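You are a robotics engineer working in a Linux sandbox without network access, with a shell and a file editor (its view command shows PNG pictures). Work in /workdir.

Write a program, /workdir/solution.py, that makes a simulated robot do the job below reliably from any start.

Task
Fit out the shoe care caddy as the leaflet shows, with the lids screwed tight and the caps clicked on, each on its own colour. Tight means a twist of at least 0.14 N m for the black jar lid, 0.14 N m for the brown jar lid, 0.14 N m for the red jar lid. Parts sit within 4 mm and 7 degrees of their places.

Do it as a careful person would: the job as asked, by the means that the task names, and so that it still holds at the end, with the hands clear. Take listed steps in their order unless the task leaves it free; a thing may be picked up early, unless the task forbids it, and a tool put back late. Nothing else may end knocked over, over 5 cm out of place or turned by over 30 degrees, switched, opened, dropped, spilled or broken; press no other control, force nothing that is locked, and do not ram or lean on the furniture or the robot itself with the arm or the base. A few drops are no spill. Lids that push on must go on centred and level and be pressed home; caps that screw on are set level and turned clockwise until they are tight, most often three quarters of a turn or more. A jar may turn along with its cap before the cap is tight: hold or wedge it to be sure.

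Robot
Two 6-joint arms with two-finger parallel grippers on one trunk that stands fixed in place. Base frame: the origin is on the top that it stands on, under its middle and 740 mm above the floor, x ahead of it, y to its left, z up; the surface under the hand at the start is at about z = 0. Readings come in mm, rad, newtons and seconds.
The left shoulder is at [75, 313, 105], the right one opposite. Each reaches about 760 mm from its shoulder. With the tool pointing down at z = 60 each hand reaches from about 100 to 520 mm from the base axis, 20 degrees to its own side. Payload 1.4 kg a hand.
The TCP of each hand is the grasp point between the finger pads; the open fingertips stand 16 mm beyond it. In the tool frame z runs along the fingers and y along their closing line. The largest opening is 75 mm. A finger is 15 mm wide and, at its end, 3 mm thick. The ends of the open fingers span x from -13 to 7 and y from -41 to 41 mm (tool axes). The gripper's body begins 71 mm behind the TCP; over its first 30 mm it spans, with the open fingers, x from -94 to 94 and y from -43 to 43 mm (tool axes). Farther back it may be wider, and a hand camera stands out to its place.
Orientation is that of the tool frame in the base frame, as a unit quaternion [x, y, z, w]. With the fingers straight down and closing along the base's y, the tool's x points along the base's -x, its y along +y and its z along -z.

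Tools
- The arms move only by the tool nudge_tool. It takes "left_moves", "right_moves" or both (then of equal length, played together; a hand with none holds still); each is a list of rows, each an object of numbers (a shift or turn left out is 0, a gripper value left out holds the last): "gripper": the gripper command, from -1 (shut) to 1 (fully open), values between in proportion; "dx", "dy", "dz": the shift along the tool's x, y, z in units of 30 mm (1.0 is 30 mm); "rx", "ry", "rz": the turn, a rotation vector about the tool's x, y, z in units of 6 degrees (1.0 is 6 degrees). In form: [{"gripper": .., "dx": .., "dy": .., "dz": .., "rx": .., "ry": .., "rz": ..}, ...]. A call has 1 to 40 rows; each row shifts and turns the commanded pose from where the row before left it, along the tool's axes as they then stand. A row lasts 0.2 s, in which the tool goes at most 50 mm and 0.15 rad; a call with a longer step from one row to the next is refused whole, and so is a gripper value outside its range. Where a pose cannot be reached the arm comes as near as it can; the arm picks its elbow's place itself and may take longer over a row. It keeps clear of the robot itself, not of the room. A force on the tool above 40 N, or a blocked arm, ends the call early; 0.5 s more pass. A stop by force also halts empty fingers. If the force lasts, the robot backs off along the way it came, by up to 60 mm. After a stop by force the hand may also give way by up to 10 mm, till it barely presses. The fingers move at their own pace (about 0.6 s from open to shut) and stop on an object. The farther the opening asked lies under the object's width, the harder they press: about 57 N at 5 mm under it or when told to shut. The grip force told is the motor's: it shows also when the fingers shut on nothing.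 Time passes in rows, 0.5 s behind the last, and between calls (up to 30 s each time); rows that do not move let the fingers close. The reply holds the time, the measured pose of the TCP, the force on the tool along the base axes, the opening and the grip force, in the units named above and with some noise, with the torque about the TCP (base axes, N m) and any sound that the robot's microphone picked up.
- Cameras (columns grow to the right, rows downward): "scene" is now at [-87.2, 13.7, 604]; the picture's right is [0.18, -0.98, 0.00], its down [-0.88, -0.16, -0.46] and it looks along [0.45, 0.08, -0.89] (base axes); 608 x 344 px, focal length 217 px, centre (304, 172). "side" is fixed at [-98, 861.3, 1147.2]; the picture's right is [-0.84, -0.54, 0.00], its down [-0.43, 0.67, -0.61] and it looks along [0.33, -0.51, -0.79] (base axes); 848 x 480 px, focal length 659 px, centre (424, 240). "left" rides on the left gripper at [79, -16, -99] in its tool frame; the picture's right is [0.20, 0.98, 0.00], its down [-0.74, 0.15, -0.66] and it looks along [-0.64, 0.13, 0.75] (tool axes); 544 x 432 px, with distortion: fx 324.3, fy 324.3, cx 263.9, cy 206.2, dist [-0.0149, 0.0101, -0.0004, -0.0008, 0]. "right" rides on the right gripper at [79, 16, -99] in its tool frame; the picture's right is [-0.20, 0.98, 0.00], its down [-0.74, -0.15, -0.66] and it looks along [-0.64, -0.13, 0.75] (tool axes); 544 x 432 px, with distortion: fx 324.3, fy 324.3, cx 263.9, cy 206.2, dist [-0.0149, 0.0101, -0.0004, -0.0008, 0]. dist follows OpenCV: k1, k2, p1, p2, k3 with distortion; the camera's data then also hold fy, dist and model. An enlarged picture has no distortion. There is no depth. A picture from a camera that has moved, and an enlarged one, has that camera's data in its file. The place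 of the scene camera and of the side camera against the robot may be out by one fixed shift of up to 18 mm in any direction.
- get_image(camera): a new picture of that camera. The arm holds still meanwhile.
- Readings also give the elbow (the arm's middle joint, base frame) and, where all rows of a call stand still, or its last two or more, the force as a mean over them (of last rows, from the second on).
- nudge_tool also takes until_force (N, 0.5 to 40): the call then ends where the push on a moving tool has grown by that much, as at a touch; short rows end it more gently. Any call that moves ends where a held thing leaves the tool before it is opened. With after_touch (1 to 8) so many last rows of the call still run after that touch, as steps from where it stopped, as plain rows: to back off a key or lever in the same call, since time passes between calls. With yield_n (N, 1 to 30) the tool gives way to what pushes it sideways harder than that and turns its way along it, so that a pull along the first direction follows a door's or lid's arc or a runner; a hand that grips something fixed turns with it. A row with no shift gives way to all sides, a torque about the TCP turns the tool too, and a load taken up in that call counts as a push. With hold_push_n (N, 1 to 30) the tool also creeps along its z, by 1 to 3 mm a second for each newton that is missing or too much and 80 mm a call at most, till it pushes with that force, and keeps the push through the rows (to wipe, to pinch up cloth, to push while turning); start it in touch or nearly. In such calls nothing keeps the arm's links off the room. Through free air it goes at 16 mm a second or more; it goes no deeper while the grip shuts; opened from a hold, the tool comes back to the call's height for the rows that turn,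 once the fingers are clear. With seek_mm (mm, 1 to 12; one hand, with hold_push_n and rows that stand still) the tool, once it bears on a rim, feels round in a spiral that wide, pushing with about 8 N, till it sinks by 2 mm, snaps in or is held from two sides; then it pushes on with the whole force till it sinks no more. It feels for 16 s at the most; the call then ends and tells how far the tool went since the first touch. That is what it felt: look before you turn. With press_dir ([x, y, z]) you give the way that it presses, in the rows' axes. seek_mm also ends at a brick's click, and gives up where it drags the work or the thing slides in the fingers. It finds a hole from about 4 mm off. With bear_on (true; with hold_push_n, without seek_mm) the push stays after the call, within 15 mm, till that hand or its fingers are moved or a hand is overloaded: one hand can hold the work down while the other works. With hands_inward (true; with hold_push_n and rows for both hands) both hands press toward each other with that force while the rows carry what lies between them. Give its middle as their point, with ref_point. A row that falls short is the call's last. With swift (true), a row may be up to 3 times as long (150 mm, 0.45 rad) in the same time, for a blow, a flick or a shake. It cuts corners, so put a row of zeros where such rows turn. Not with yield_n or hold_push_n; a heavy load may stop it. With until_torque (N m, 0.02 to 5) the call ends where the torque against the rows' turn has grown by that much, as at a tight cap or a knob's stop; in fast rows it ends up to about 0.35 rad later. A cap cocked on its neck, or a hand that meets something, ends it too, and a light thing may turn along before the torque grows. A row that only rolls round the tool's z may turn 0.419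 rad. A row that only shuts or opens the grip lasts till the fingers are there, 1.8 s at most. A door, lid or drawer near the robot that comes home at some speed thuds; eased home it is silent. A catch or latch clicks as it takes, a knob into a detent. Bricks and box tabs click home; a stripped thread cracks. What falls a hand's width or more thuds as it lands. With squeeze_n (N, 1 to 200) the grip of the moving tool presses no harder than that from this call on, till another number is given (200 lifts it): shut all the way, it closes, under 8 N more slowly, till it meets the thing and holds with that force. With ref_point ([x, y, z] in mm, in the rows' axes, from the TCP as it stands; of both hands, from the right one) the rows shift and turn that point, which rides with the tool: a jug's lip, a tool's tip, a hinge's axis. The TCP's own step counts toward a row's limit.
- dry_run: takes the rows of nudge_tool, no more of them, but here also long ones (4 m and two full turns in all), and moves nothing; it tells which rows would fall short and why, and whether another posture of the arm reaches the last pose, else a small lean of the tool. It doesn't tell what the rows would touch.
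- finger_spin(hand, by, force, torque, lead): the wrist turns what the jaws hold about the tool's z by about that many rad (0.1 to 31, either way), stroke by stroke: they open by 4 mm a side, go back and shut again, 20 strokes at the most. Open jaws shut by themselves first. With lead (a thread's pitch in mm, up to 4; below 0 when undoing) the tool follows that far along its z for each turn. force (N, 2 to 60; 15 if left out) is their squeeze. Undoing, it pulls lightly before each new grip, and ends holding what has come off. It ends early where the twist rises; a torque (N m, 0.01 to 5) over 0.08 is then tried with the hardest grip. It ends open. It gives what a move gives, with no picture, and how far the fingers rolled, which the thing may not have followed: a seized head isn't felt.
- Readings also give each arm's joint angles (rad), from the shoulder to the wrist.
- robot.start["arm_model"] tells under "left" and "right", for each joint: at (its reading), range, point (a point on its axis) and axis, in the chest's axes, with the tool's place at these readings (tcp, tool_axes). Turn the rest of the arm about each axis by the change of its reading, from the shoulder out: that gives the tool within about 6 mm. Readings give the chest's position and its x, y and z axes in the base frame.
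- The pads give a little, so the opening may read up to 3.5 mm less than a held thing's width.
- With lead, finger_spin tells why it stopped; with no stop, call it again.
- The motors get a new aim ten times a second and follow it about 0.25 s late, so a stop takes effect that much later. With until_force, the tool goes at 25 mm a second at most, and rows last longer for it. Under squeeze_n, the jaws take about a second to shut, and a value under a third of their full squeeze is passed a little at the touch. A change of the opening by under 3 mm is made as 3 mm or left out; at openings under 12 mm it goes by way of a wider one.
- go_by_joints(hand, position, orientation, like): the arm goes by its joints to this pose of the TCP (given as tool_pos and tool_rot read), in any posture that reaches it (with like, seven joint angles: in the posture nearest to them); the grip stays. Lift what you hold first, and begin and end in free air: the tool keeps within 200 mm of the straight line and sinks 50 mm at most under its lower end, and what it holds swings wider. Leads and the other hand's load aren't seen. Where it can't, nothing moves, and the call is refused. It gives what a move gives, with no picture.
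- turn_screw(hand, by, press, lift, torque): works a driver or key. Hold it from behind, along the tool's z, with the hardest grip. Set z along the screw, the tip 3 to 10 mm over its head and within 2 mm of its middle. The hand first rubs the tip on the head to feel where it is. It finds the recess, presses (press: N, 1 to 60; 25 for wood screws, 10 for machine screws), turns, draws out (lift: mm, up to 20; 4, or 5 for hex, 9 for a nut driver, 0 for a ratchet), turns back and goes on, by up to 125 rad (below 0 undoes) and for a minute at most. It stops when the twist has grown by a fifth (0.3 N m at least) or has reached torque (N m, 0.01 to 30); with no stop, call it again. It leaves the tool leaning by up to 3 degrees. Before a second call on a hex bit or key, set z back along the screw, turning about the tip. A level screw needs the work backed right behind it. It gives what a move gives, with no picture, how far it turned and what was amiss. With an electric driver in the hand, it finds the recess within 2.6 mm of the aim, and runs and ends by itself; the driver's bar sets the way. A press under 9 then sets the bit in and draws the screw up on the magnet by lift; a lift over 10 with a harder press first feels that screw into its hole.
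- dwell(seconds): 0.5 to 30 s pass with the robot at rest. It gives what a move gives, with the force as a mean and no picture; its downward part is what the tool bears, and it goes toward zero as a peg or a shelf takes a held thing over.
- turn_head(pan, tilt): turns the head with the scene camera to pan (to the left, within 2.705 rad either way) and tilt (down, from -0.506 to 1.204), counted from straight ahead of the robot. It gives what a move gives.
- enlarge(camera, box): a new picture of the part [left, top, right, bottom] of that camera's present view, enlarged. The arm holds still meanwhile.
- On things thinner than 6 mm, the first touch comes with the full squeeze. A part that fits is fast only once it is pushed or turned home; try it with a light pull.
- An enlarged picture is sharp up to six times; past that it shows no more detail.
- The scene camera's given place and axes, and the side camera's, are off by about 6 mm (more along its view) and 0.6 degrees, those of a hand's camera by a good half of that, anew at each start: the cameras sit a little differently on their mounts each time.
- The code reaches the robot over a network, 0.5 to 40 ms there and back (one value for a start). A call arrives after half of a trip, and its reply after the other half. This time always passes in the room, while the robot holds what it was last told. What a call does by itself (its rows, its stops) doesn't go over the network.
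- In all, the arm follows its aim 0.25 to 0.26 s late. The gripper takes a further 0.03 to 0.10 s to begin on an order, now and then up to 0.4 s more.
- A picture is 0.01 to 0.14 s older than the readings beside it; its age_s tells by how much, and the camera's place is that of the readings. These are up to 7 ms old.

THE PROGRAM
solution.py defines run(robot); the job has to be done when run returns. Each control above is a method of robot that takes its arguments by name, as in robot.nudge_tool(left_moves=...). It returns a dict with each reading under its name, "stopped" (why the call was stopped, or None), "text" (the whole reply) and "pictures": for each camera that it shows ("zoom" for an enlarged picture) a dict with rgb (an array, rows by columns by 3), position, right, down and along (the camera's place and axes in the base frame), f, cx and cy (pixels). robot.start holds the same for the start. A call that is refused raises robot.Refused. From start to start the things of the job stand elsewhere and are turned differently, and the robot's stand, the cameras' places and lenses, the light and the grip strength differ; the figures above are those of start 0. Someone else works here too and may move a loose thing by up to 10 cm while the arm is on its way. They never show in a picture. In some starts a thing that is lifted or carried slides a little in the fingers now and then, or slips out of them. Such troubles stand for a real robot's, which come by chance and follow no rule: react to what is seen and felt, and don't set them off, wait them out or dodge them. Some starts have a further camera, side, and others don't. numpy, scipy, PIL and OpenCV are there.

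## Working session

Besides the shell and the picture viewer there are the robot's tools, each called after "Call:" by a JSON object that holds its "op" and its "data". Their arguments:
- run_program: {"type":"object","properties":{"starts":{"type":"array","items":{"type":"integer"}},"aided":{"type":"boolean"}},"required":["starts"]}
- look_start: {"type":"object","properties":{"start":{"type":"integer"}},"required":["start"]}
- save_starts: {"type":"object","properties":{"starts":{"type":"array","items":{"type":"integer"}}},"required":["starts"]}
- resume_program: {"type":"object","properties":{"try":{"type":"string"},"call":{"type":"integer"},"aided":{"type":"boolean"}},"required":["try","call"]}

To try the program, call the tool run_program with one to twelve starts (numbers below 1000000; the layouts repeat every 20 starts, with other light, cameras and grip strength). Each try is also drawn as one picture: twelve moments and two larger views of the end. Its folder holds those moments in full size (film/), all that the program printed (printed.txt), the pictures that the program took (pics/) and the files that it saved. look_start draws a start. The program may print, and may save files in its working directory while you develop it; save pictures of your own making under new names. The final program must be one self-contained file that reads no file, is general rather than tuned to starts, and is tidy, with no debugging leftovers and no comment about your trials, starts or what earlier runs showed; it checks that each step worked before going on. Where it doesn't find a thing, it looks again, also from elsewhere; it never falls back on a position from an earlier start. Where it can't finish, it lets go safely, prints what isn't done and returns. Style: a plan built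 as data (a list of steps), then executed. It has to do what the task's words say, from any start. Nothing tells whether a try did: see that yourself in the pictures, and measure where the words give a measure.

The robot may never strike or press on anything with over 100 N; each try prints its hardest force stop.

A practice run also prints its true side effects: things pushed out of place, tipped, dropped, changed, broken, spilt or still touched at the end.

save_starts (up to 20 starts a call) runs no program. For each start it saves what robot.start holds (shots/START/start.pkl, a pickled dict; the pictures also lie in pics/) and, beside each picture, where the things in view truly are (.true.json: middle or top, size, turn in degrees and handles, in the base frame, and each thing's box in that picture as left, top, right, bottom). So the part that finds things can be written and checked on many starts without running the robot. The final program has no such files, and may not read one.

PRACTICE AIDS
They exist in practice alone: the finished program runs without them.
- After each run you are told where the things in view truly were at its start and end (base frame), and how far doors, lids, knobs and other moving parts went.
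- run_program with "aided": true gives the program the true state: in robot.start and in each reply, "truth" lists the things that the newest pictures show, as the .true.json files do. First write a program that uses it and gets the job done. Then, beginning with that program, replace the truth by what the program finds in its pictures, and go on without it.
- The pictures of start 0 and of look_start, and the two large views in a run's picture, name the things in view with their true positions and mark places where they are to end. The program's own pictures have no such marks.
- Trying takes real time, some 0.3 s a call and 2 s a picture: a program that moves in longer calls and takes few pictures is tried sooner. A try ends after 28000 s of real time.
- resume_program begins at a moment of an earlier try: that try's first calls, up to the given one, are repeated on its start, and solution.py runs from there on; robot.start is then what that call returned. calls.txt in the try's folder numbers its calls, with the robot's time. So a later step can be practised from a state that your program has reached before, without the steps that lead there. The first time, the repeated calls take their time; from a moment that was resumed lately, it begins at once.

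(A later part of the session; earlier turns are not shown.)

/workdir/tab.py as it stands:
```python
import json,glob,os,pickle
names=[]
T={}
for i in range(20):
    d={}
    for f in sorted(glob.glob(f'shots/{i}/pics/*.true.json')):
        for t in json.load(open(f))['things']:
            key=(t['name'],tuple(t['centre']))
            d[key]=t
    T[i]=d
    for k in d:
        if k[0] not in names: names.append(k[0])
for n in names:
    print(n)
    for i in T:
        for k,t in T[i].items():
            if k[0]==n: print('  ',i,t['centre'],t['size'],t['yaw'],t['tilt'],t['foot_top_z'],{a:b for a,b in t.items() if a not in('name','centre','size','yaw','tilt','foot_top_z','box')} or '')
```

Call:
{"op": "run_program", "data": {"starts": [1], "aided": true}}

```text
start 1: the program ran to its end; ended at 0 s after 6 calls; force stops 0; side effects: none; picture: runs/002_start1/film.png
truly, at the start (base frame, mm): shoe care caddy middle [251.0, 55.0, 25.0], turned 170.0 degrees; slotted divider middle [387.0, 333.0, 29.0], turned -90.0 degrees; slotted divider middle [332.0, 333.0, 29.0], turned -90.0 degrees; handle panel middle [442.0, 333.0, 66.0], turned -90.0 degrees; black dauber middle [265.0, 368.0, 64.0], turned -90.0 degrees; brown dauber middle [265.0, 298.0, 64.0], turned -90.0 degrees; red dauber middle [265.0, 438.0, 64.0], turned -90.0 degrees; shoe horn middle [265.0, 233.0, 64.0], turned -90.0 degrees; black polish jar middle [342.0, -215.0, 31.0], turned -93.0 degrees; brown polish jar middle [338.0, -298.0, 31.0], turned -93.0 degrees; red polish jar middle [333.0, -381.0, 31.0], turned -93.0 degrees; white cleaner bottle middle [397.0, -324.0, 55.0], turned -115.0 degrees; blue gloss bottle middle [430.0, -414.0, 55.0], turned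 160.0 degrees; black jar lid middle [230.0, -298.0, 16.0], turned -135.0 degrees; brown jar lid middle [250.0, -376.0, 16.0], turned -93.0 degrees; red jar lid middle [259.0, -211.0, 16.0], turned -93.0 degrees
truly, at the end (base frame, mm): shoe care caddy middle [251.0, 55.0, 25.0], turned 170.0 degrees; slotted divider middle [387.0, 333.0, 29.0], turned -90.0 degrees; slotted divider middle [332.0, 333.0, 29.0], turned -90.0 degrees; handle panel middle [442.0, 333.0, 66.0], turned -90.0 degrees; black dauber middle [265.0, 368.0, 64.0], turned -90.0 degrees; brown dauber middle [265.0, 298.0, 64.0], turned -90.0 degrees; red dauber middle [265.0, 438.0, 64.0], turned -90.0 degrees; shoe horn middle [265.0, 233.0, 64.0], turned -90.0 degrees; black polish jar middle [342.0, -215.0, 31.0], turned -93.0 degrees; brown polish jar middle [338.0, -298.0, 31.0], turned -93.0 degrees; red polish jar middle [333.0, -381.0, 31.0], turned -93.0 degrees; white cleaner bottle middle [397.0, -324.0, 55.0], turned -115.0 degrees; blue gloss bottle middle [430.0, -414.0, 55.0], turned 160.0 degrees; black jar lid middle [230.0, -298.0, 16.0], turned -135.0 degrees; brown jar lid middle [250.0, -376.0, 16.0], turned -93.0 degrees; red jar lid middle [259.0, -211.0, 16.0], turned -93.0 degrees
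['Refused', 'start']
2.99 times; it has an f, cx and cy of its own
{'position': array([-82.5,  -3.5, 606.9]), 'right': array([-0.0456, -0.999 ,  0.    ]), 'down': array([-0.8711,  0.0397, -0.4895]), 'along': array([ 0.489 , -0.0223, -0.872 ]), 'f': 656.8, 'cx': 390.7, 'cy': 484.6, 'age_s': 0.107} (344, 608, 3)
(344, 608, 3) 1510.6 None
(344, 608, 3) 1510.6 None
(344, 608, 3) 1162.0 None
(344, 608, 3) 1162.0 None
(344, 608, 3) 686.6 None
```

```bash
cd /workdir; ls -R runs | head -40; cat runs/002_start1/calls.txt; python3 -c "
import cv2,numpy as np
d='runs/002_start1/'
import glob
f=[glob.glob(d+f'**/leaf{i}.png',recursive=True)[0] for i in ['',0,1,2,3,4]]
a=[cv2.resize(cv2.imread(x),None,fx=1.5,fy=1.5,interpolation=cv2.INTER_CUBIC) for x in f]
cv2.imwrite('pics/leaf.png',np.vstack([np.hstack(a[1:3]),np.hstack(a[3:5]),np.hstack([a[0],a[5]])]))
"
```

```text
runs:
002_start1

runs/002_start1:
calls.txt
film
film.png
leaf.png
leaf0.png
leaf1.png
leaf2.png
leaf3.png
leaf4.png
pics
printed.txt
solution.py

runs/002_start1/film:
00_0s.png
01_0s.png
02_0s.png
03_0s.png
04_0s.png
05_0s.png
06_0s.png
07_0s.png
08_0s.png
09_0s.png
10_0s.png
11_0s.png

runs/002_start1/pics:
000_left.json
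000_left.png
000_right.json
000_right.png
000_scene.json
000_scene.png
000_side.json
000_side.png
1 0.1 s enlarge
2 0.1 s enlarge
3 0.2 s enlarge
4 0.2 s enlarge
5 0.3 s enlarge
6 0.4 s enlarge
```

View /workdir/pics/leaf.png

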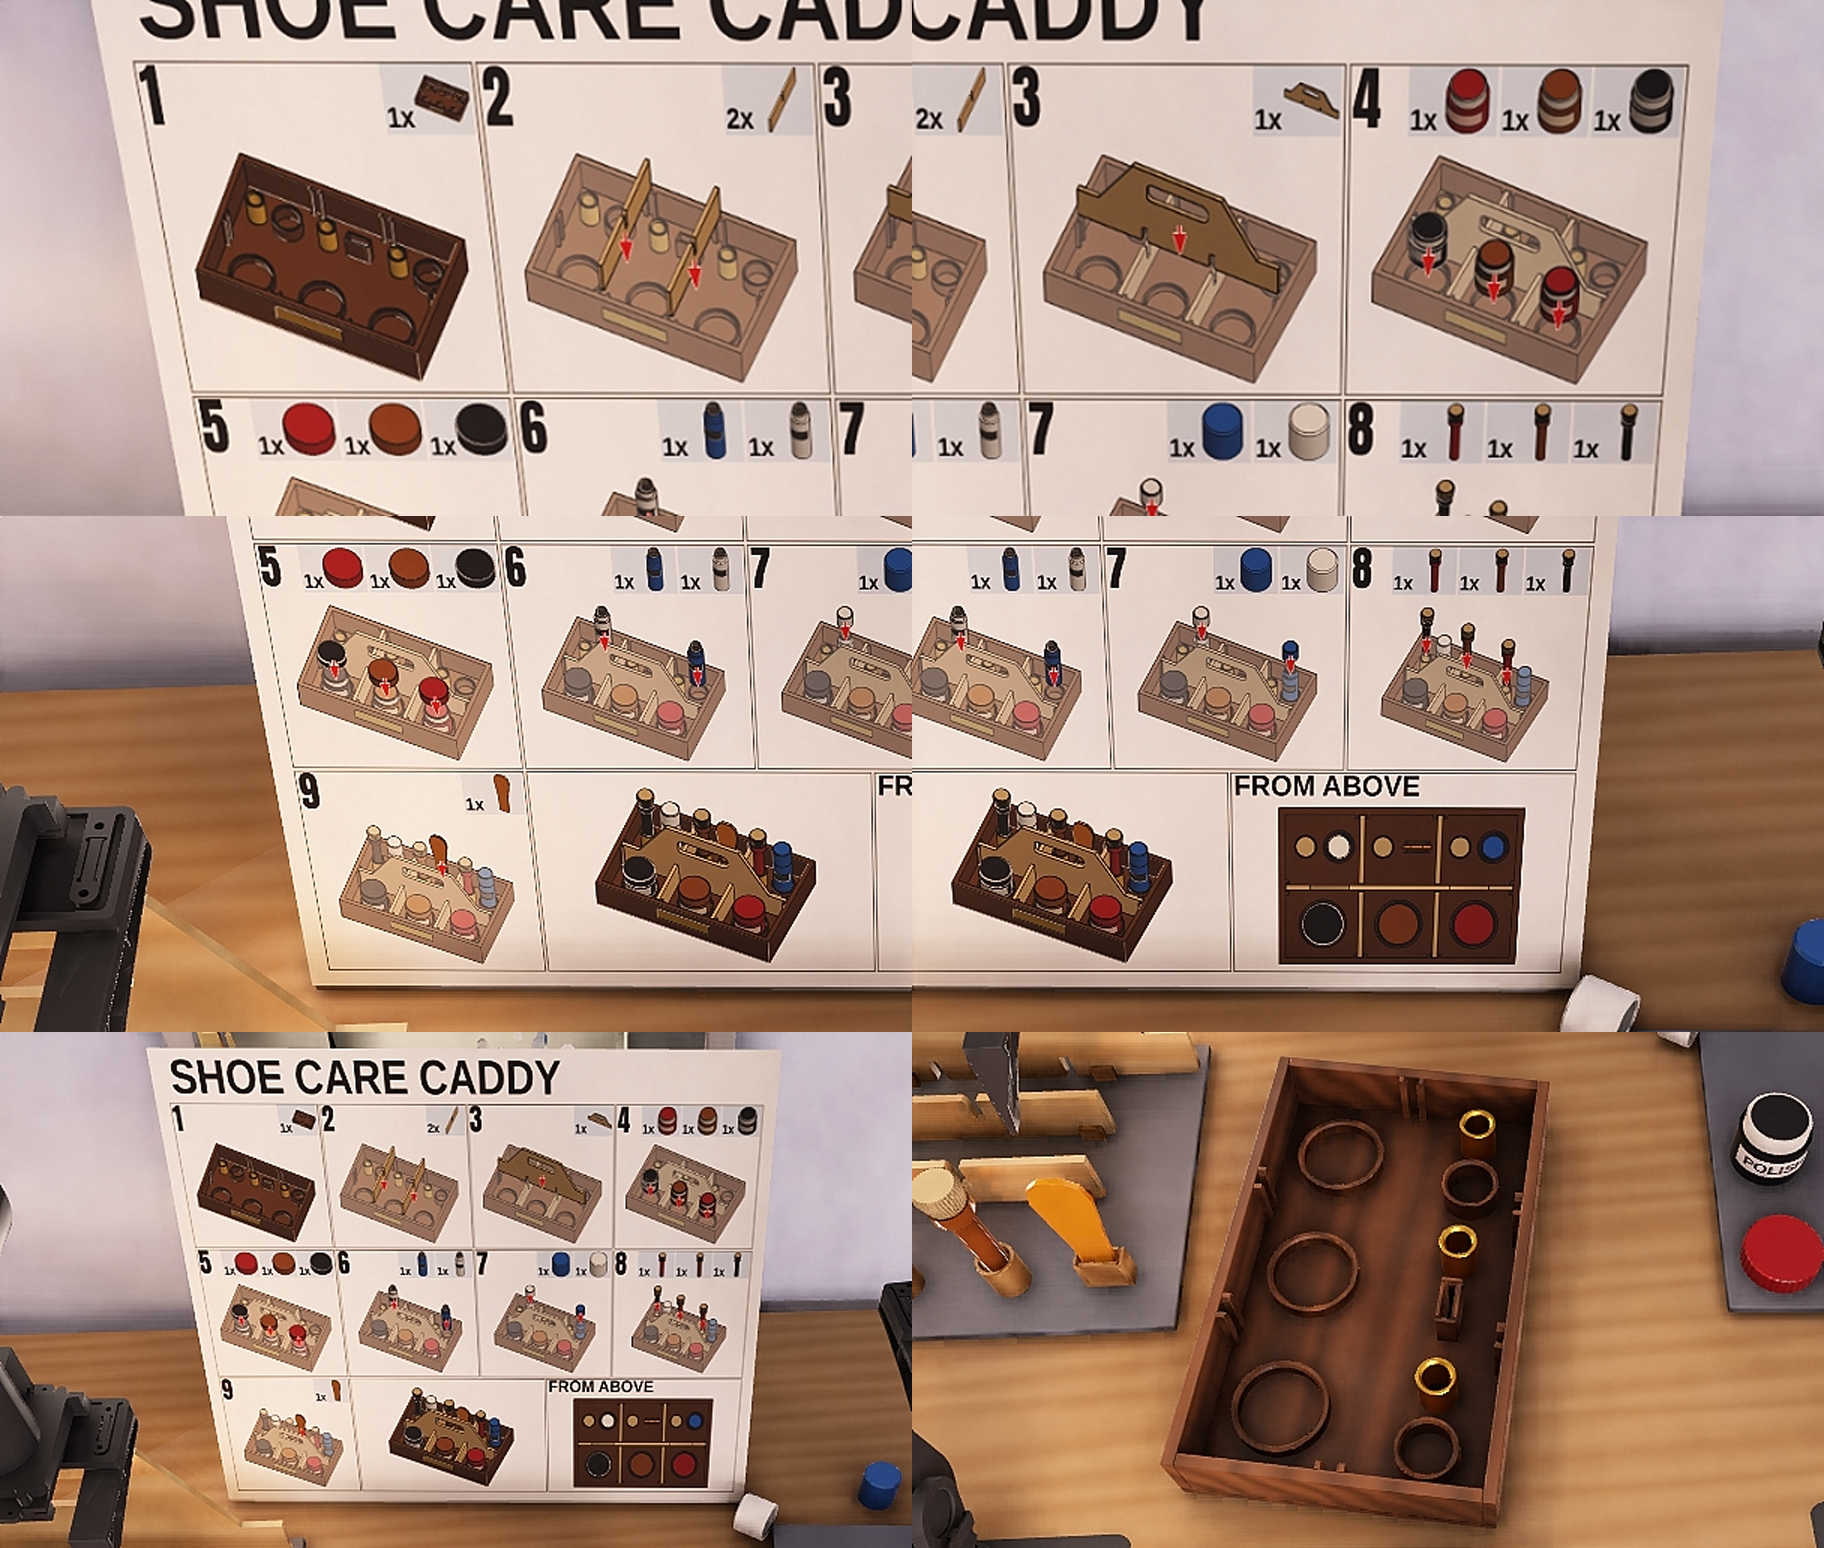

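View /workdir/runs/002_start1/film.png

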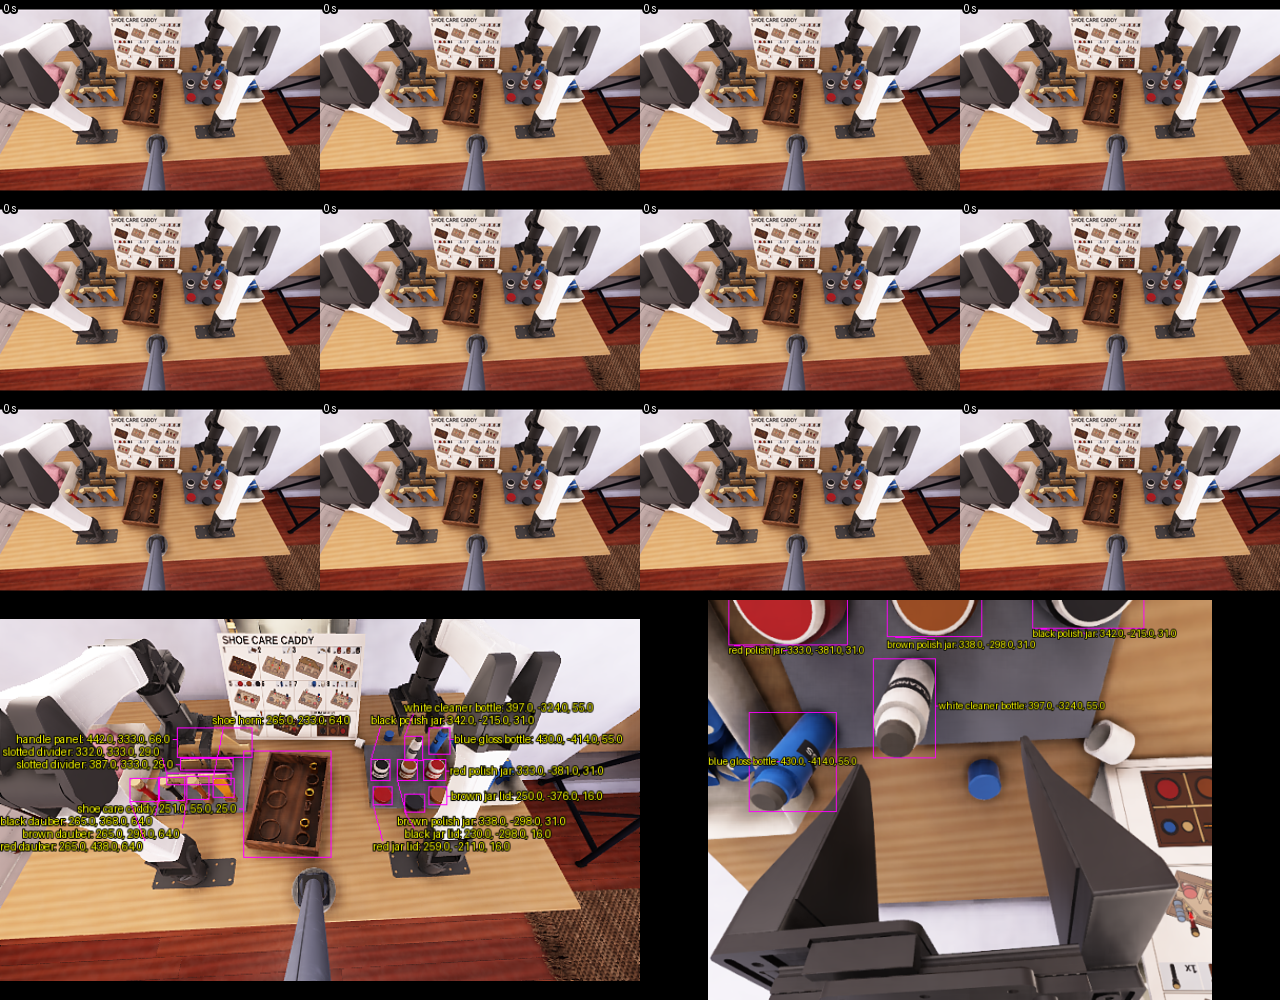

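```bash
cd /workdir; mkdir -p dev; cat > solution.py <<'E'
import numpy as np, cv2, time, os, sys
from scipy.spatial.transform import Rotation as Rot
def save(n,r,k='zoom'):
    cv2.imwrite(n,r['pictures'][k]['rgb'][:,:,::-1])
def show(tag,r,h='right'):
    R=Rot.from_quat(r[h+'_tool_rot'])*Rot.from_quat([0,1,0,0]).inv()
    print(tag,r['clock'],r[h+'_tool_pos'],np.round(np.degrees(R.as_rotvec()),2),r[h+'_force'],r[h+'_moment'],r[h+'_grip_width'],r[h+'_joint angles'],r['stopped'])
def run(robot):
    print(os.getcwd(), os.cpu_count(), os.path.exists('/workdir/tab.py'), sys.version)
    t=time.time()
    r=robot.nudge_tool(right_moves=[dict(dz=-1)]*3,left_moves=[dict(dz=-1)]*3); print(time.time()-t)
    print(r['text']); print(r.keys(), r['pictures'].keys())
    show('up90',r)
    r=robot.nudge_tool(right_moves=[dict()]*3); show('still',r)
    r=robot.nudge_tool(right_moves=[dict()]*3); show('still',r)
    r=robot.dwell(seconds=2); show('dwell',r)
    for ax in ['dx','dy','dz']:
        for s in [1,1,1,1,1,1,-1,-1,-1,-1,-1,-1]:
            r=robot.nudge_tool(right_moves=[{ax:s/30}]); show(f'{ax}{s}',r)
    for ax in ['rx','ry','rz']:
        for s in [1,1,1,-1,-1,-1]:
            r=robot.nudge_tool(right_moves=[{ax:s/6}]); show(f'{ax}{s}',r)
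    print(time.time()-t)
    r=robot.get_image(camera='right'); print(r['text'],r.keys()); print(time.time()-t)
    r=robot.enlarge(camera='right',box=[100,100,400,300]); print(r['text'],r['pictures']['zoom']['rgb'].shape); print(time.time()-t)
    r=robot.enlarge(camera='scene',box=[370,0,470,110]);save('g1.png',r)
    r=robot.dry_run(right_moves=[dict(dx=-10)]); print(r)
    r=robot.go_by_joints(hand='right',position=[330,-100,200],orientation=[0.7071,0.7071,0,0]); print(r['text'])
    r=robot.enlarge(camera='scene',box=[250,20,450,180]);save('g2.png',r)
    r=robot.enlarge(camera='side',box=[400,0,650,200]);save('g3.png',r)
    r=robot.go_by_joints(hand='right',position=[330,-100,200],orientation=[0,1,0,0]); print(r['text'])
    r=robot.enlarge(camera='scene',box=[250,20,450,180]);save('g4.png',r)
    r=robot.turn_head(pan=0,tilt=0.9); print(r['text'],r['pictures'].keys())
    r=robot.get_image(camera='scene'); print({k:v for k,v in r['pictures']['scene'].items() if k!='rgb'})
    print(time.time()-t)
E
```

```text
(no output)
```

Call:
{"op": "run_program", "data": {"starts": [1]}}

```text
start 1: the program crashed; ended at 46 s after 63 calls; force stops 0; side effects: none; picture: runs/003_start1/film.png
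truly, at the start (base frame, mm): shoe care caddy middle [251.0, 55.0, 25.0], turned 170.0 degrees; slotted divider middle [387.0, 333.0, 29.0], turned -90.0 degrees; slotted divider middle [332.0, 333.0, 29.0], turned -90.0 degrees; handle panel middle [442.0, 333.0, 66.0], turned -90.0 degrees; black dauber middle [265.0, 368.0, 64.0], turned -90.0 degrees; brown dauber middle [265.0, 298.0, 64.0], turned -90.0 degrees; red dauber middle [265.0, 438.0, 64.0], turned -90.0 degrees; shoe horn middle [265.0, 233.0, 64.0], turned -90.0 degrees; black polish jar middle [342.0, -215.0, 31.0], turned -93.0 degrees; brown polish jar middle [338.0, -298.0, 31.0], turned -93.0 degrees; red polish jar middle [333.0, -381.0, 31.0], turned -93.0 degrees; white cleaner bottle middle [397.0, -324.0, 55.0], turned -115.0 degrees; blue gloss bottle middle [430.0, -414.0, 55.0], turned 160.0 degrees; black jar lid middle [230.0, -298.0, 16.0], turned -135.0 degrees; brown jar lid middle [250.0, -376.0, 16.0], turned -93.0 degrees; red jar lid middle [259.0, -211.0, 16.0], turned -93.0 degrees
truly, at the end (base frame, mm): shoe care caddy middle [251.0, 55.0, 25.0], turned 170.0 degrees; slotted divider middle [387.0, 333.0, 29.0], turned -90.0 degrees; slotted divider middle [332.0, 333.0, 29.0], turned -90.0 degrees; handle panel middle [442.0, 333.0, 66.0], turned -90.0 degrees; black dauber middle [265.0, 368.0, 64.0], turned -90.0 degrees; brown dauber middle [265.0, 298.0, 64.0], turned -90.0 degrees; red dauber middle [265.0, 438.0, 64.0], turned -90.0 degrees; shoe horn middle [265.0, 233.0, 64.0], turned -90.0 degrees; black polish jar middle [342.0, -215.0, 31.0], turned -93.0 degrees; brown polish jar middle [338.0, -298.0, 31.0], turned -93.0 degrees; red polish jar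 middle [333.0, -381.0, 31.0], turned -93.0 degrees; white cleaner bottle middle [397.0, -324.0, 55.0], turned -115.0 degrees; blue gloss bottle middle [430.0, -414.0, 55.0], turned 160.0 degrees; black jar lid middle [230.0, -298.0, 16.0], turned -135.0 degrees; brown jar lid middle [250.0, -376.0, 16.0], turned -93.0 degrees; red jar lid middle [259.0, -211.0, 16.0], turned -93.0 degrees
 -297.5, 151.7] [ 0.11  0.34 -0.34] [0.7, 0.2, 0.6] [0.0, 0.04, -0.04] 75.0 [0.005, 0.447, 0.0, 1.171, 1.531, 1.569, 0.01] None
ry-1 40.6 [396.3, -297.3, 151.6] [ 0.11 -0.34 -0.34] [2.9, 0.0, -0.5] [0.0, -0.01, -0.01] 75.0 [0.005, 0.433, 0.0, 1.189, 1.513, 1.569, 0.01] None
ry-1 41.4 [395.8, -297.2, 151.7] [ 0.11 -1.38 -0.34] [2.0, 0.6, 1.1] [0.02, 0.0, 0.03] 75.0 [0.005, 0.412, 0.0, 1.215, 1.489, 1.569, 0.01] None
rz1 42.1 [395.4, -297.5, 152.0] [ 0.11 -1.72 -1.03] [-1.9, 0.1, -1.1] [0.02, -0.08, -0.01] 75.0 [0.003, 0.407, 0.0, 1.222, 1.484, 1.569, 0.023] None
rz1 42.8 [395.6, -297.3, 152.1] [ 0.11 -1.72 -2.06] [0.1, 1.7, 0.2] [0.04, 0.03, 0.04] 75.0 [0.002, 0.405, 0.0, 1.222, 1.484, 1.569, 0.037] None
rz1 43.6 [396.1, -297.7, 152.1] [ 0.11 -1.83 -2.98] [2.9, 0.4, 0.9] [-0.01, 0.01, 0.02] 75.0 [0.0, 0.407, 0.0, 1.22, 1.484, 1.569, 0.051] None
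rz-1 44.3 [396.0, -298.2, 151.9] [ 0.11 -1.83 -2.41] [0.3, 0.1, -0.9] [-0.01, -0.01, -0.03] 75.0 [-0.002, 0.408, 0.0, 1.22, 1.484, 1.569, 0.04] None
rz-1 45.1 [396.1, -298.3, 151.9] [ 0.11 -1.83 -1.49] [-1.0, 1.0, -0.9] [-0.01, -0.01, -0.06] 75.0 [0.0, 0.407, 0.0, 1.22, 1.484, 1.569, 0.028] None
rz-1 45.8 [396.1, -298.2, 152.0] [ 0.11 -1.83 -0.46] [-0.4, 0.2, 0.0] [0.0, -0.01, -0.02] 75.0 [0.003, 0.407, 0.0, 1.22, 1.484, 1.569, 0.012] None
53.325984477996826
taken dict_keys(['stopped', 'text', 'taken', 'pictures'])
54.458784103393555
1.81 times; it has an f, cx and cy of its own (435, 544, 3)
55.36191940307617
{'stopped': None, 'text': 'right hand would fall short: row 1 (row 1: joint 4 at its end (1 is at the shoulder); short by 277.0 mm and 0.0 rad; no clear posture reaches the last pose from here)', 'right hand would fall short': 'row 1 (row 1: joint 4 at its end (1 is at the shoulder); short by 277.0 mm and 0.0 rad; no clear posture reaches the last pose from here)', 'pictures': {}}
Traceback (most recent call last):
  File "solution.py", line 28, in run
    r=robot.go_by_joints(hand='right',position=[330,-100,200],orientation=[0.7071,0.7071,0,0]); print(r['text'])
Refused: it found no way there; nothing moved
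```

```bash
cd /workdir; head -72 runs/003_start1/printed.txt | cut -c1-170; ls runs/003_start1/pics | head -20
```

```text
/workdir/runs/003_start1 2 True 3.13.15 (main, Aug  5 2026, 12:25:43) [GCC 15.3.0]
1.2177956104278564
clock: 0.8
left_tool_pos: [305.6, 298.2, 162.8]
left_tool_rot: [-0.001, 1.0, -0.001, -0.001]
left_force: [-2.0, -0.3, -1.3]
left_moment: [-0.01, -0.02, 0.0]
left_grip_width: 75.0
left_finger_force: 0.0
left_joint angles: [0.005, 0.077, 0.0, 1.597, 1.47, 1.569, 0.007]
left_elbow: [100.1, 299.9, 367.9]
right_tool_pos: [398.7, -298.1, 154.6]
right_tool_rot: [0.002, 1.0, 0.001, 0.004]
right_force: [-1.6, 0.3, -1.1]
right_moment: [0.01, -0.03, -0.01]
right_grip_width: 75.0
right_finger_force: 0.0
right_joint angles: [0.003, 0.449, 0.0, 1.154, 1.532, 1.569, 0.007]
right_elbow: [194.0, -299.0, 343.1]
right hand out of reach, approached as far as the arm can: row 1 (row 1: joint 4 at its end (1 is at the shoulder); short by 9.0 mm and 0.0 rad)
left joints allow a turn about the tool's z of: [2.094, -2.094]
right joints allow a turn about the tool's z of: [2.094, -2.094]
chest position: [0.1, -0.0, 104.9]
chest axes: [[1.0, 0.0, 0.0], [0.0, 1.0, 0.0], [0.0, 0.0, 1.0]]
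head pan, tilt: [-0.045, 1.059]
dict_keys(['stopped', 'text', 'clock', 'left_tool_pos', 'left_tool_rot', 'left_force', 'left_moment', 'left_grip_width', 'left_finger_force', 'left_joint angles', 'left_e
up90 0.8 [398.7, -298.1, 154.6] [ 0.11 -0.46 -0.23] [-1.6, 0.3, -1.1] [0.01, -0.03, -0.01] 75.0 [0.003, 0.449, 0.0, 1.154, 1.532, 1.569, 0.007] None
still 1.9 [398.8, -298.1, 154.6] [ 0.11 -0.46 -0.23] [-2.1, -0.4, -0.6] [0.0, -0.02, 0.0] 75.0 [0.003, 0.449, 0.0, 1.154, 1.532, 1.569, 0.007] None
still 3.1 [398.8, -298.1, 154.6] [ 0.11 -0.46 -0.23] [-0.5, -0.2, 0.0] [0.03, 0.02, -0.02] 75.0 [0.003, 0.449, 0.0, 1.154, 1.532, 1.569, 0.007] None
dwell 5.6 [398.9, -298.1, 154.6] [ 0.11 -0.46 -0.23] [-1.6, 0.2, 0.1] [0.02, -0.02, 0.02] 75.0 [0.003, 0.449, 0.0, 1.154, 1.532, 1.569, 0.007] None
dx1 6.4 [397.5, -298.2, 154.0] [ 0.11 -0.23 -0.23] [0.1, -0.4, -0.4] [-0.02, 0.01, -0.02] 75.0 [0.003, 0.445, 0.0, 1.161, 1.531, 1.569, 0.007] None
dx1 7.1 [396.4, -298.2, 153.7] [ 0.11 -0.11 -0.23] [1.6, 0.0, 1.3] [0.02, 0.02, -0.03] 75.0 [0.003, 0.442, 0.0, 1.169, 1.529, 1.569, 0.007] None
dx1 7.9 [394.9, -298.4, 154.1] [ 0.11 -0.11 -0.23] [2.9, -0.2, 0.8] [-0.01, 0.0, 0.04] 75.0 [0.003, 0.435, 0.0, 1.176, 1.529, 1.569, 0.007] None
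dx1 8.6 [393.5, -298.2, 153.9] [ 0.11 -0.11 -0.23] [0.6, 0.1, 0.6] [-0.03, 0.0, 0.01] 75.0 [0.003, 0.429, 0.0, 1.185, 1.525, 1.569, 0.007] None
dx1 9.3 [392.6, -298.3, 153.6] [ 0.11 -0.11 -0.23] [1.7, 0.0, 0.5] [0.0, 0.03, 0.0] 75.0 [0.003, 0.422, 0.0, 1.196, 1.522, 1.569, 0.007] None
dx1 10.1 [391.4, -298.3, 154.2] [ 0.11 -0.11 -0.23] [2.2, 0.1, 0.8] [0.0, 0.04, 0.0] 75.0 [0.003, 0.419, 0.0, 1.199, 1.522, 1.569, 0.007] None
dx-1 10.8 [392.0, -298.5, 154.2] [ 0.11 -0.23 -0.23] [-3.1, 1.1, -0.6] [0.01, -0.04, 0.0] 75.0 [0.003, 0.421, 0.0, 1.197, 1.522, 1.569, 0.007] None
dx-1 11.6 [393.9, -298.3, 154.4] [ 0.11 -0.34 -0.23] [-0.9, -0.2, -1.4] [-0.02, 0.03, -0.01] 75.0 [0.003, 0.426, 0.0, 1.187, 1.522, 1.569, 0.007] None
dx-1 12.3 [395.3, -298.3, 154.6] [ 0.11 -0.34 -0.23] [-1.2, 0.1, -0.1] [0.01, 0.01, 0.02] 75.0 [0.003, 0.431, 0.0, 1.18, 1.524, 1.569, 0.007] None
dx-1 13.1 [395.6, -298.3, 154.7] [ 0.11 -0.34 -0.23] [-2.9, 0.4, -0.2] [-0.03, -0.03, -0.02] 75.0 [0.003, 0.433, 0.0, 1.176, 1.525, 1.569, 0.007] None
dx-1 13.8 [396.8, -298.3, 154.7] [ 0.11 -0.34 -0.23] [-1.8, 0.0, -0.7] [0.01, -0.01, 0.01] 75.0 [0.003, 0.438, 0.0, 1.168, 1.527, 1.569, 0.007] None
dx-1 14.6 [398.4, -298.4, 154.8] [ 0.11 -0.46 -0.23] [-1.7, 1.3, -1.4] [0.01, -0.01, 0.03] 75.0 [0.003, 0.445, 0.0, 1.157, 1.532, 1.569, 0.007] None
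dy1 15.3 [397.8, -297.5, 153.9] [ 0.11 -0.34 -0.11] [0.3, 0.4, 0.2] [0.02, 0.01, 0.03] 75.0 [0.005, 0.443, 0.0, 1.164, 1.531, 1.569, 0.007] None
dy1 16.0 [397.4, -296.3, 155.0] [ 0.11 -0.34 -0.11] [-0.6, -0.4, -1.8] [0.02, -0.01, 0.02] 75.0 [0.009, 0.443, 0.0, 1.159, 1.532, 1.569, 0.01] None
dy1 16.8 [397.5, -295.8, 155.1] [ 0.11 -0.46 -0.11] [-1.6, 0.1, -1.7] [-0.02, -0.01, 0.0] 75.0 [0.01, 0.445, 0.0, 1.157, 1.532, 1.569, 0.012] None
dy1 17.5 [397.8, -295.1, 154.8] [ 0.11 -0.46 -0.11] [0.4, -0.3, 0.6] [0.02, 0.0, 0.05] 75.0 [0.012, 0.445, 0.0, 1.159, 1.532, 1.569, 0.014] None
dy1 18.3 [397.9, -293.4, 155.1] [ 0.11 -0.46 -0.11] [-1.5, 0.4, 0.0] [-0.01, 0.01, 0.03] 75.0 [0.016, 0.445, 0.0, 1.157, 1.534, 1.569, 0.017] None
dy1 19.0 [398.0, -292.7, 155.1] [ 0.11 -0.46 -0.11] [0.1, -0.2, -0.7] [0.04, 0.01, 0.0] 75.0 [0.017, 0.445, 0.0, 1.157, 1.532, 1.569, 0.019] None
dy-1 19.8 [397.7, -293.6, 154.9] [ 0.11 -0.34 -0.23] [-0.7, 0.9, -0.1] [-0.01, -0.02, -0.03] 75.0 [0.016, 0.445, 0.0, 1.159, 1.532, 1.569, 0.019] None
dy-1 20.5 [397.7, -293.6, 154.9] [ 0.11 -0.34 -0.23] [0.2, 0.0, -0.8] [0.04, -0.01, 0.0] 75.0 [0.016, 0.445, 0.0, 1.159, 1.532, 1.569, 0.019] None
dy-1 21.3 [397.4, -295.1, 154.9] [ 0.11 -0.34 -0.34] [-0.5, 0.7, 0.3] [0.0, 0.01, -0.01] 75.0 [0.012, 0.445, 0.0, 1.159, 1.534, 1.569, 0.017] None
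dy-1 22.0 [397.6, -296.0, 154.8] [ 0.11 -0.34 -0.34] [-0.3, 0.0, -1.3] [0.01, -0.02, -0.02] 75.0 [0.009, 0.445, 0.0, 1.159, 1.534, 1.569, 0.016] None
dy-1 22.8 [397.6, -297.0, 154.2] [ 0.11 -0.34 -0.34] [0.6, -0.3, 0.3] [0.01, 0.0, -0.04] 75.0 [0.007, 0.445, 0.0, 1.162, 1.531, 1.569, 0.012] None
dy-1 23.5 [397.5, -297.7, 154.8] [ 0.11 -0.23 -0.34] [-0.4, 0.0, 0.4] [0.0, -0.01, -0.02] 75.0 [0.005, 0.445, 0.0, 1.159, 1.534, 1.569, 0.01] None
dz1 24.2 [397.2, -298.2, 153.8] [ 0.11 -0.23 -0.34] [1.2, 0.7, -0.1] [0.01, 0.0, -0.02] 75.0 [0.003, 0.445, 0.0, 1.164, 1.531, 1.569, 0.009] None
dz1 25.0 [398.1, -298.2, 153.5] [ 0.11 -0.34 -0.34] [0.2, 0.0, 1.0] [-0.02, 0.01, 0.0] 75.0 [0.003, 0.445, 0.0, 1.164, 1.527, 1.569, 0.009] None
dz1 25.7 [397.7, -298.1, 151.4] [ 0.11 -0.23 -0.34] [0.8, 0.0, 0.6] [0.03, -0.01, 0.0] 75.0 [0.003, 0.445, 0.0, 1.173, 1.522, 1.569, 0.009] None
dz1 26.5 [397.5, -298.0, 150.0] [ 0.11 -0.11 -0.34] [1.2, 0.3, -0.2] [-0.02, 0.03, -0.01] 75.0 [0.003, 0.443, 0.0, 1.18, 1.517, 1.569, 0.009] None
dz1 27.2 [397.5, -298.0, 150.0] [ 0.11 -0.11 -0.34] [1.9, 0.0, 0.6] [-0.01, 0.01, -0.01] 75.0 [0.003, 0.443, 0.0, 1.18, 1.517, 1.569, 0.009] None
dz1 27.9 [397.8, -298.0, 148.3] [ 0.11 -0.23 -0.34] [-0.7, -1.0, -0.2] [-0.04, 0.02, -0.02] 75.0 [0.003, 0.442, 0.0, 1.19, 1.506, 1.569, 0.009] None
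dz-1 28.7 [397.6, -298.2, 149.0] [ 0.11 -0.23 -0.34] [0.0, 0.0, -0.9] [-0.02, -0.07, 0.01] 75.0 [0.003, 0.442, 0.0, 1.189, 1.51, 1.569, 0.009] None
dz-1 29.4 [397.8, -298.0, 149.7] [ 0.11 -0.34 -0.34] [-0.4, -0.6, -0.9] [-0.01, -0.01, -0.04] 75.0 [0.003, 0.442, 0.0, 1.185, 1.511, 1.569, 0.009] None
dz-1 30.2 [398.0, -298.0, 150.5] [ 0.11 -0.34 -0.34] [-0.8, 0.3, -0.7] [-0.02, -0.04, -0.01] 75.0 [0.003, 0.442, 0.0, 1.182, 1.513, 1.569, 0.009] None
dz-1 30.9 [398.3, -297.7, 152.4] [ 0.11 -0.34 -0.34] [-2.4, -0.4, -0.5] [0.03, -0.03, 0.02] 75.0 [0.005, 0.442, 0.0, 1.173, 1.52, 1.569, 0.009] None
dz-1 31.7 [397.7, -297.7, 153.0] [ 0.11 -0.34 -0.34] [-0.3, 0.8, -0.9] [-0.02, 0.0, -0.01] 75.0 [0.005, 0.442, 0.0, 1.169, 1.524, 1.569, 0.009] None
dz-1 32.4 [397.8, -297.7, 154.4] [ 0.11 -0.46 -0.34] [-1.7, 0.1, -0.7] [-0.03, -0.01, -0.01] 75.0 [0.005, 0.443, 0.0, 1.164, 1.527, 1.569, 0.009] None
rx1 33.2 [397.9, -297.5, 154.5] [-0.8  -0.46 -0.23] [-1.0, -0.5, -0.7] [0.01, 0.0, -0.02] 75.0 [0.012, 0.442, 0.0, 1.164, 1.527, 1.585, 0.016] None
rx1 33.9 [397.3, -298.2, 154.0] [-1.6  -0.34 -0.11] [0.9, 0.5, 1.1] [0.0, -0.03, 0.0] 75.0 [0.017, 0.44, 0.0, 1.168, 1.525, 1.599, 0.019] None
rx1 34.6 [398.2, -297.3, 154.5] [-2.64 -0.46  0.11] [1.6, -0.2, 1.8] [0.02, 0.0, 0.02] 75.0 [0.028, 0.443, 0.0, 1.162, 1.527, 1.618, 0.026] None
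rx-1 35.4 [398.3, -297.5, 154.3] [-2.18 -0.46 -0.23] [0.1, -0.3, 0.3] [0.0, 0.0, -0.01] 75.0 [0.023, 0.443, 0.0, 1.162, 1.527, 1.609, 0.026] None
rx-1 36.1 [397.3, -298.2, 153.6] [-1.03 -0.34 -0.34] [-0.1, -0.5, 1.2] [-0.02, 0.0, -0.01] 75.0 [0.012, 0.44, 0.0, 1.169, 1.525, 1.588, 0.017] None
rx-1 36.9 [397.9, -297.5, 154.1] [-0.11 -0.46 -0.46] [-0.1, 0.1, 0.5] [-0.04, 0.02, -0.01] 75.0 [0.007, 0.442, 0.0, 1.164, 1.527, 1.574, 0.016] None
000_left.json
000_left.png
000_right.json
000_right.png
000_scene.json
000_scene.png
000_side.json
000_side.png
067_right.json
067_right.png
068_zoom.json
068_zoom.png
069_zoom.json
069_zoom.png
```

View /workdir/runs/003_start1/g1.png

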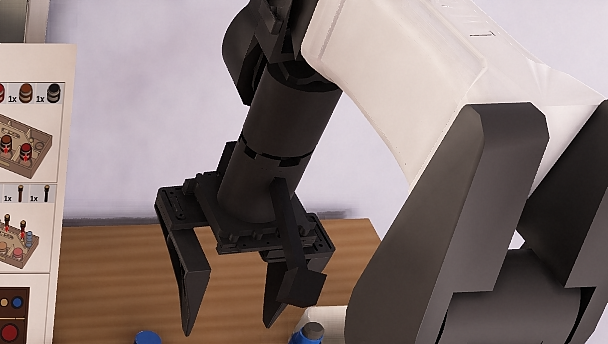

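```bash
cd /workdir; cat > dev/kin.py <<'E'
import numpy as np
from scipy.spatial.transform import Rotation

# ---------------------------------------------------------------- geometry

def rot(axis, angle):
    c, s = np.cos(angle), np.sin(angle)
    if axis == "x":
        return np.array([[1, 0, 0], [0, c, -s], [0, s, c]])
    if axis == "y":
        return np.array([[c, 0, s], [0, 1, 0], [-s, 0, c]])
    return np.array([[c, -s, 0], [s, c, 0], [0, 0, 1]])


def expm(vector):
    return Rotation.from_rotvec(vector).as_matrix()


def logm(matrix):
    return Rotation.from_matrix(matrix[:3, :3]).as_rotvec()


def pose(position=(0, 0, 0), rotation=None):
    out = np.eye(4)
    out[:3, 3] = position
    if rotation is not None:
        out[:3, :3] = rotation
    return out


def inv(frame):
    return pose(-frame[:3, :3].T @ frame[:3, 3], frame[:3, :3].T)


def apply(frame, points):
    return np.asarray(points, float) @ frame[:3, :3].T + frame[:3, 3]


def shifted(frame, shift):
    return pose(frame[:3, 3] + shift, frame[:3, :3])


def unit(vector):
    vector = np.asarray(vector, float)
    return vector / (np.linalg.norm(vector, axis=-1, keepdims=True) + 1e-12)


def wrap(angle):
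    return (angle + np.pi) % (2 * np.pi) - np.pi


def blend(a, b, share):
    return pose(a[:3, 3] + share * (b[:3, 3] - a[:3, 3]),
                a[:3, :3] @ expm(share * logm(a[:3, :3].T @ b[:3, :3])))


def gap(a, b):
    """Distance (mm) and angle (rad) between two poses."""
    return np.linalg.norm(a[:3, 3] - b[:3, 3]), np.linalg.norm(logm(a[:3, :3].T @ b[:3, :3]))


DOWN = np.diag([-1.0, 1.0, -1.0])
UP = np.array([0.0, 0.0, 1.0])
deg = np.radians


def tool_axes(heading, tilt=0.0, lean=0.0):
    """Fingers down; the camera looks toward heading and the fingers tilt that way."""
    return rot("z", heading) @ rot("x", lean) @ rot("y", -tilt) @ DOWN


# -------------------------------------------------------------- kinematics
# Joints: swing, shoulder, elbow, wrist pitch, wrist lean, roll, all with the
# same sense on both arms.

SIDE = {"left": 1.0, "right": -1.0}
UPPER, FORE, FORE_BEND, WRIST = 264.0, np.hypot(245.0, 60.0), np.arctan2(60.0, 245.0), 74.0
TOOL = np.array([44.0, 0.0, 166.3])
LOW = np.array([-2.4, -1.5, 0.33, -1.5, -1.45, -2.03])
HIGH = np.array([2.4, 2.0, 3.0, 1.52, 1.45, 2.03])


def joints_of(hand, reading):
    q, s = reading, SIDE[hand]
    return np.array([-s * q[0], q[1], q[3], q[4], s * (q[5] - np.pi / 2), s * q[6]])


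def chain(hand, q):
    """Tool pose, with a point on each joint's axis and those axes."""
    base = np.array([60.0, 300.0 * SIDE[hand], 105.0])
    swing = rot("z", q[0])
    shoulder = base + 20.0 * swing[:, 0]
    elbow = shoulder + UPPER * swing @ rot("y", q[1])[:, 2]
    knuckle = elbow + FORE * swing @ rot("y", q[1] + q[2] - FORE_BEND)[:, 2]
    pitched = swing @ rot("y", q[1] + q[2] + q[3] - np.pi)
    wrist = knuckle - WRIST * pitched[:, 2]
    leaned = pitched @ rot("x", q[4])
    axes = leaned @ rot("z", q[5]) @ DOWN
    points = np.array([base, shoulder, elbow, knuckle, wrist, wrist])
    spins = np.array([UP, swing[:, 1], swing[:, 1], swing[:, 1], pitched[:, 0], leaned[:, 2]])
    return pose(wrist + axes @ TOOL, axes), points, spins


def forward(hand, q):
    return chain(hand, q)[0]


def inverse(hand, tool):
    """Joint angles for a tool pose, or None when it is too far away."""
    wrist = tool[:3, 3] - tool[:3, :3] @ TOOL - [60.0, 300.0 * SIDE[hand], 105.0]
    swing = np.arctan2(wrist[1], wrist[0])
    m = rot("z", -swing) @ tool[:3, :3] @ DOWN
    pitch = np.arctan2(m[0, 2], m[2, 2])
    lean = -np.arcsin(np.clip(m[1, 2], -1, 1))
    roll = np.arctan2(m[1, 0], m[1, 1])
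    r = np.hypot(wrist[0], wrist[1]) - 20.0 + WRIST * np.sin(pitch)
    z = wrist[2] + WRIST * np.cos(pitch)
    cosine = (r * r + z * z - UPPER ** 2 - FORE ** 2) / (2 * UPPER * FORE)
    if abs(cosine) > 1:
        return None
    bend = np.arccos(cosine)
    shoulder = np.arctan2(r, z) - np.arctan2(FORE * np.sin(bend), UPPER + FORE * cosine)
    elbow = bend + FORE_BEND
    return np.array([swing, shoulder, elbow, pitch + np.pi - shoulder - elbow, lean, roll])


def slack(q):
    """How far the joints are from their limits (below 0: out of reach)."""
    return -1.0 if q is None else float(min((q - LOW).min(), (HIGH - q).min()))
E
cat > dev/k1.py <<'E'
import pickle,sys
sys.path.insert(0,'/workdir/dev')
from kin import *
np.set_printoptions(precision=3,suppress=True,linewidth=150)
for i in [0,3]:
  s=pickle.load(open(f'/workdir/shots/{i}/start.pkl','rb'))
  for h in ['left','right']:
    q=joints_of(h,s['arm_model'][h]['at']);T=forward(h,q)
    print(T[:3,3],s[h+'_tool_pos'],Rotation.from_matrix(T[:3,:3]).as_quat(),s[h+'_tool_rot'],inverse(h,T)-q)
# max height / reach by tilt and roll
for roll in [0,60,110]:
 for t in [0,10,20,30,45]:
  row=[]
  for r in range(150,701,50):
    zs=[z for z in range(0,400,5) if slack(inverse('right',pose([60+r,-300,z],rot('y',-deg(t))@rot('z',deg(roll))@DOWN)))>0]
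    row.append('%3d-%3d'%(min(zs),max(zs)) if zs else '   -   ')
  print('roll',roll,'tilt %2d'%t,' '.join(row))
print(' '*16+'     '.join(str(r) for r in range(150,701,50)))
E
python3 dev/k1.py
```

```text
[311.477 552.921 117.296] [311.3, 552.8, 117.2] [-0.001  1.     0.005  0.   ] [-0.001, 1.0, 0.005, 0.0] [-0. -0.  0.  0.  0.  0.]
[ 399.528 -297.621  130.64 ] [399.5, -297.6, 130.7] [0.003 1.    0.001 0.004] [0.003, 1.0, 0.001, 0.004] [ 0.  0. -0.  0.  0. -0.]
[245.75  488.561 129.244] [245.6, 488.6, 129.4] [-0.002  1.     0.003 -0.003] [-0.002, 1.0, 0.004, -0.003] [ 0.  0.  0. -0.  0. -0.]
[ 398.585 -298.199  130.849] [398.6, -298.2, 130.8] [0.002 1.    0.001 0.001] [0.002, 1.0, 0.001, 0.001] [ 0. -0.  0.  0.  0. -0.]
roll 0 tilt  0   0-165   0-175   0-170   0-160   0-140   0-105   0- 45    -       -       -       -       -   
roll 0 tilt 10   0-190   0-205   0-210   0-210   0-195   0-170   0-125   0- 45    -       -       -       -   
roll 0 tilt 20   0-220   0-245   0-255   0-255   0-245   0-225   0-190   0-130   0- 25    -       -       -   
roll 0 tilt 30   0-260   0-285   0-300   0-300   0-295   0-280   0-250   0-200   0-130   0-  5    -       -   
roll 0 tilt 45   5-325   0-355   0-370   0-375   0-370   0-355   0-325   0-290   0-240   0-170   0- 60    -   
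roll 60 tilt  0   0-155   0-170   0-175   0-170   0-150   0-125   0- 75    -       -       -       -       -   
roll 60 tilt 10   0-185   0-205   0-215   0-215   0-205   0-185   0-150   0- 90    -       -       -       -   
roll 60 tilt 20   0-215   0-245   0-255   0-260   0-255   0-240   0-215   0-165   0- 80    -       -       -   
roll 60 tilt 30   0-250   0-285   0-305   0-310   0-310   0-295   0-270   0-230   0-165   0- 70    -       -   
roll 60 tilt 45  15-305  15-355   0-380   0-390   0-385   0-375   0-350   0-315   0-270   0-205   0-115    -   
roll 110 tilt  0   0-140   0-160   0-170   0-175   0-165   0-145   0-110   0- 55    -       -       -       -   
roll 110 tilt 10   0-170   0-200   0-215   0-220   0-220   0-205   0-180   0-140   0- 70    -       -       -   
roll 110 tilt 20   0-200   0-240   0-260   0-270   0-275   0-265   0-245   0-215   0-160   0- 55    -       -   
roll 110 tilt 30   0-230   0-285   0-310   0-325   0-330   0-325   0-305   0-280   0-230   0-155   0- 35    -   
roll 110 tilt 45  30-235  40-360  25-395   0-395   0-395   0-395   0-390   0-360   0-320   0-265   0-195   0- 65
                150     200     250     300     350     400     450     500     550     600     650     700
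```

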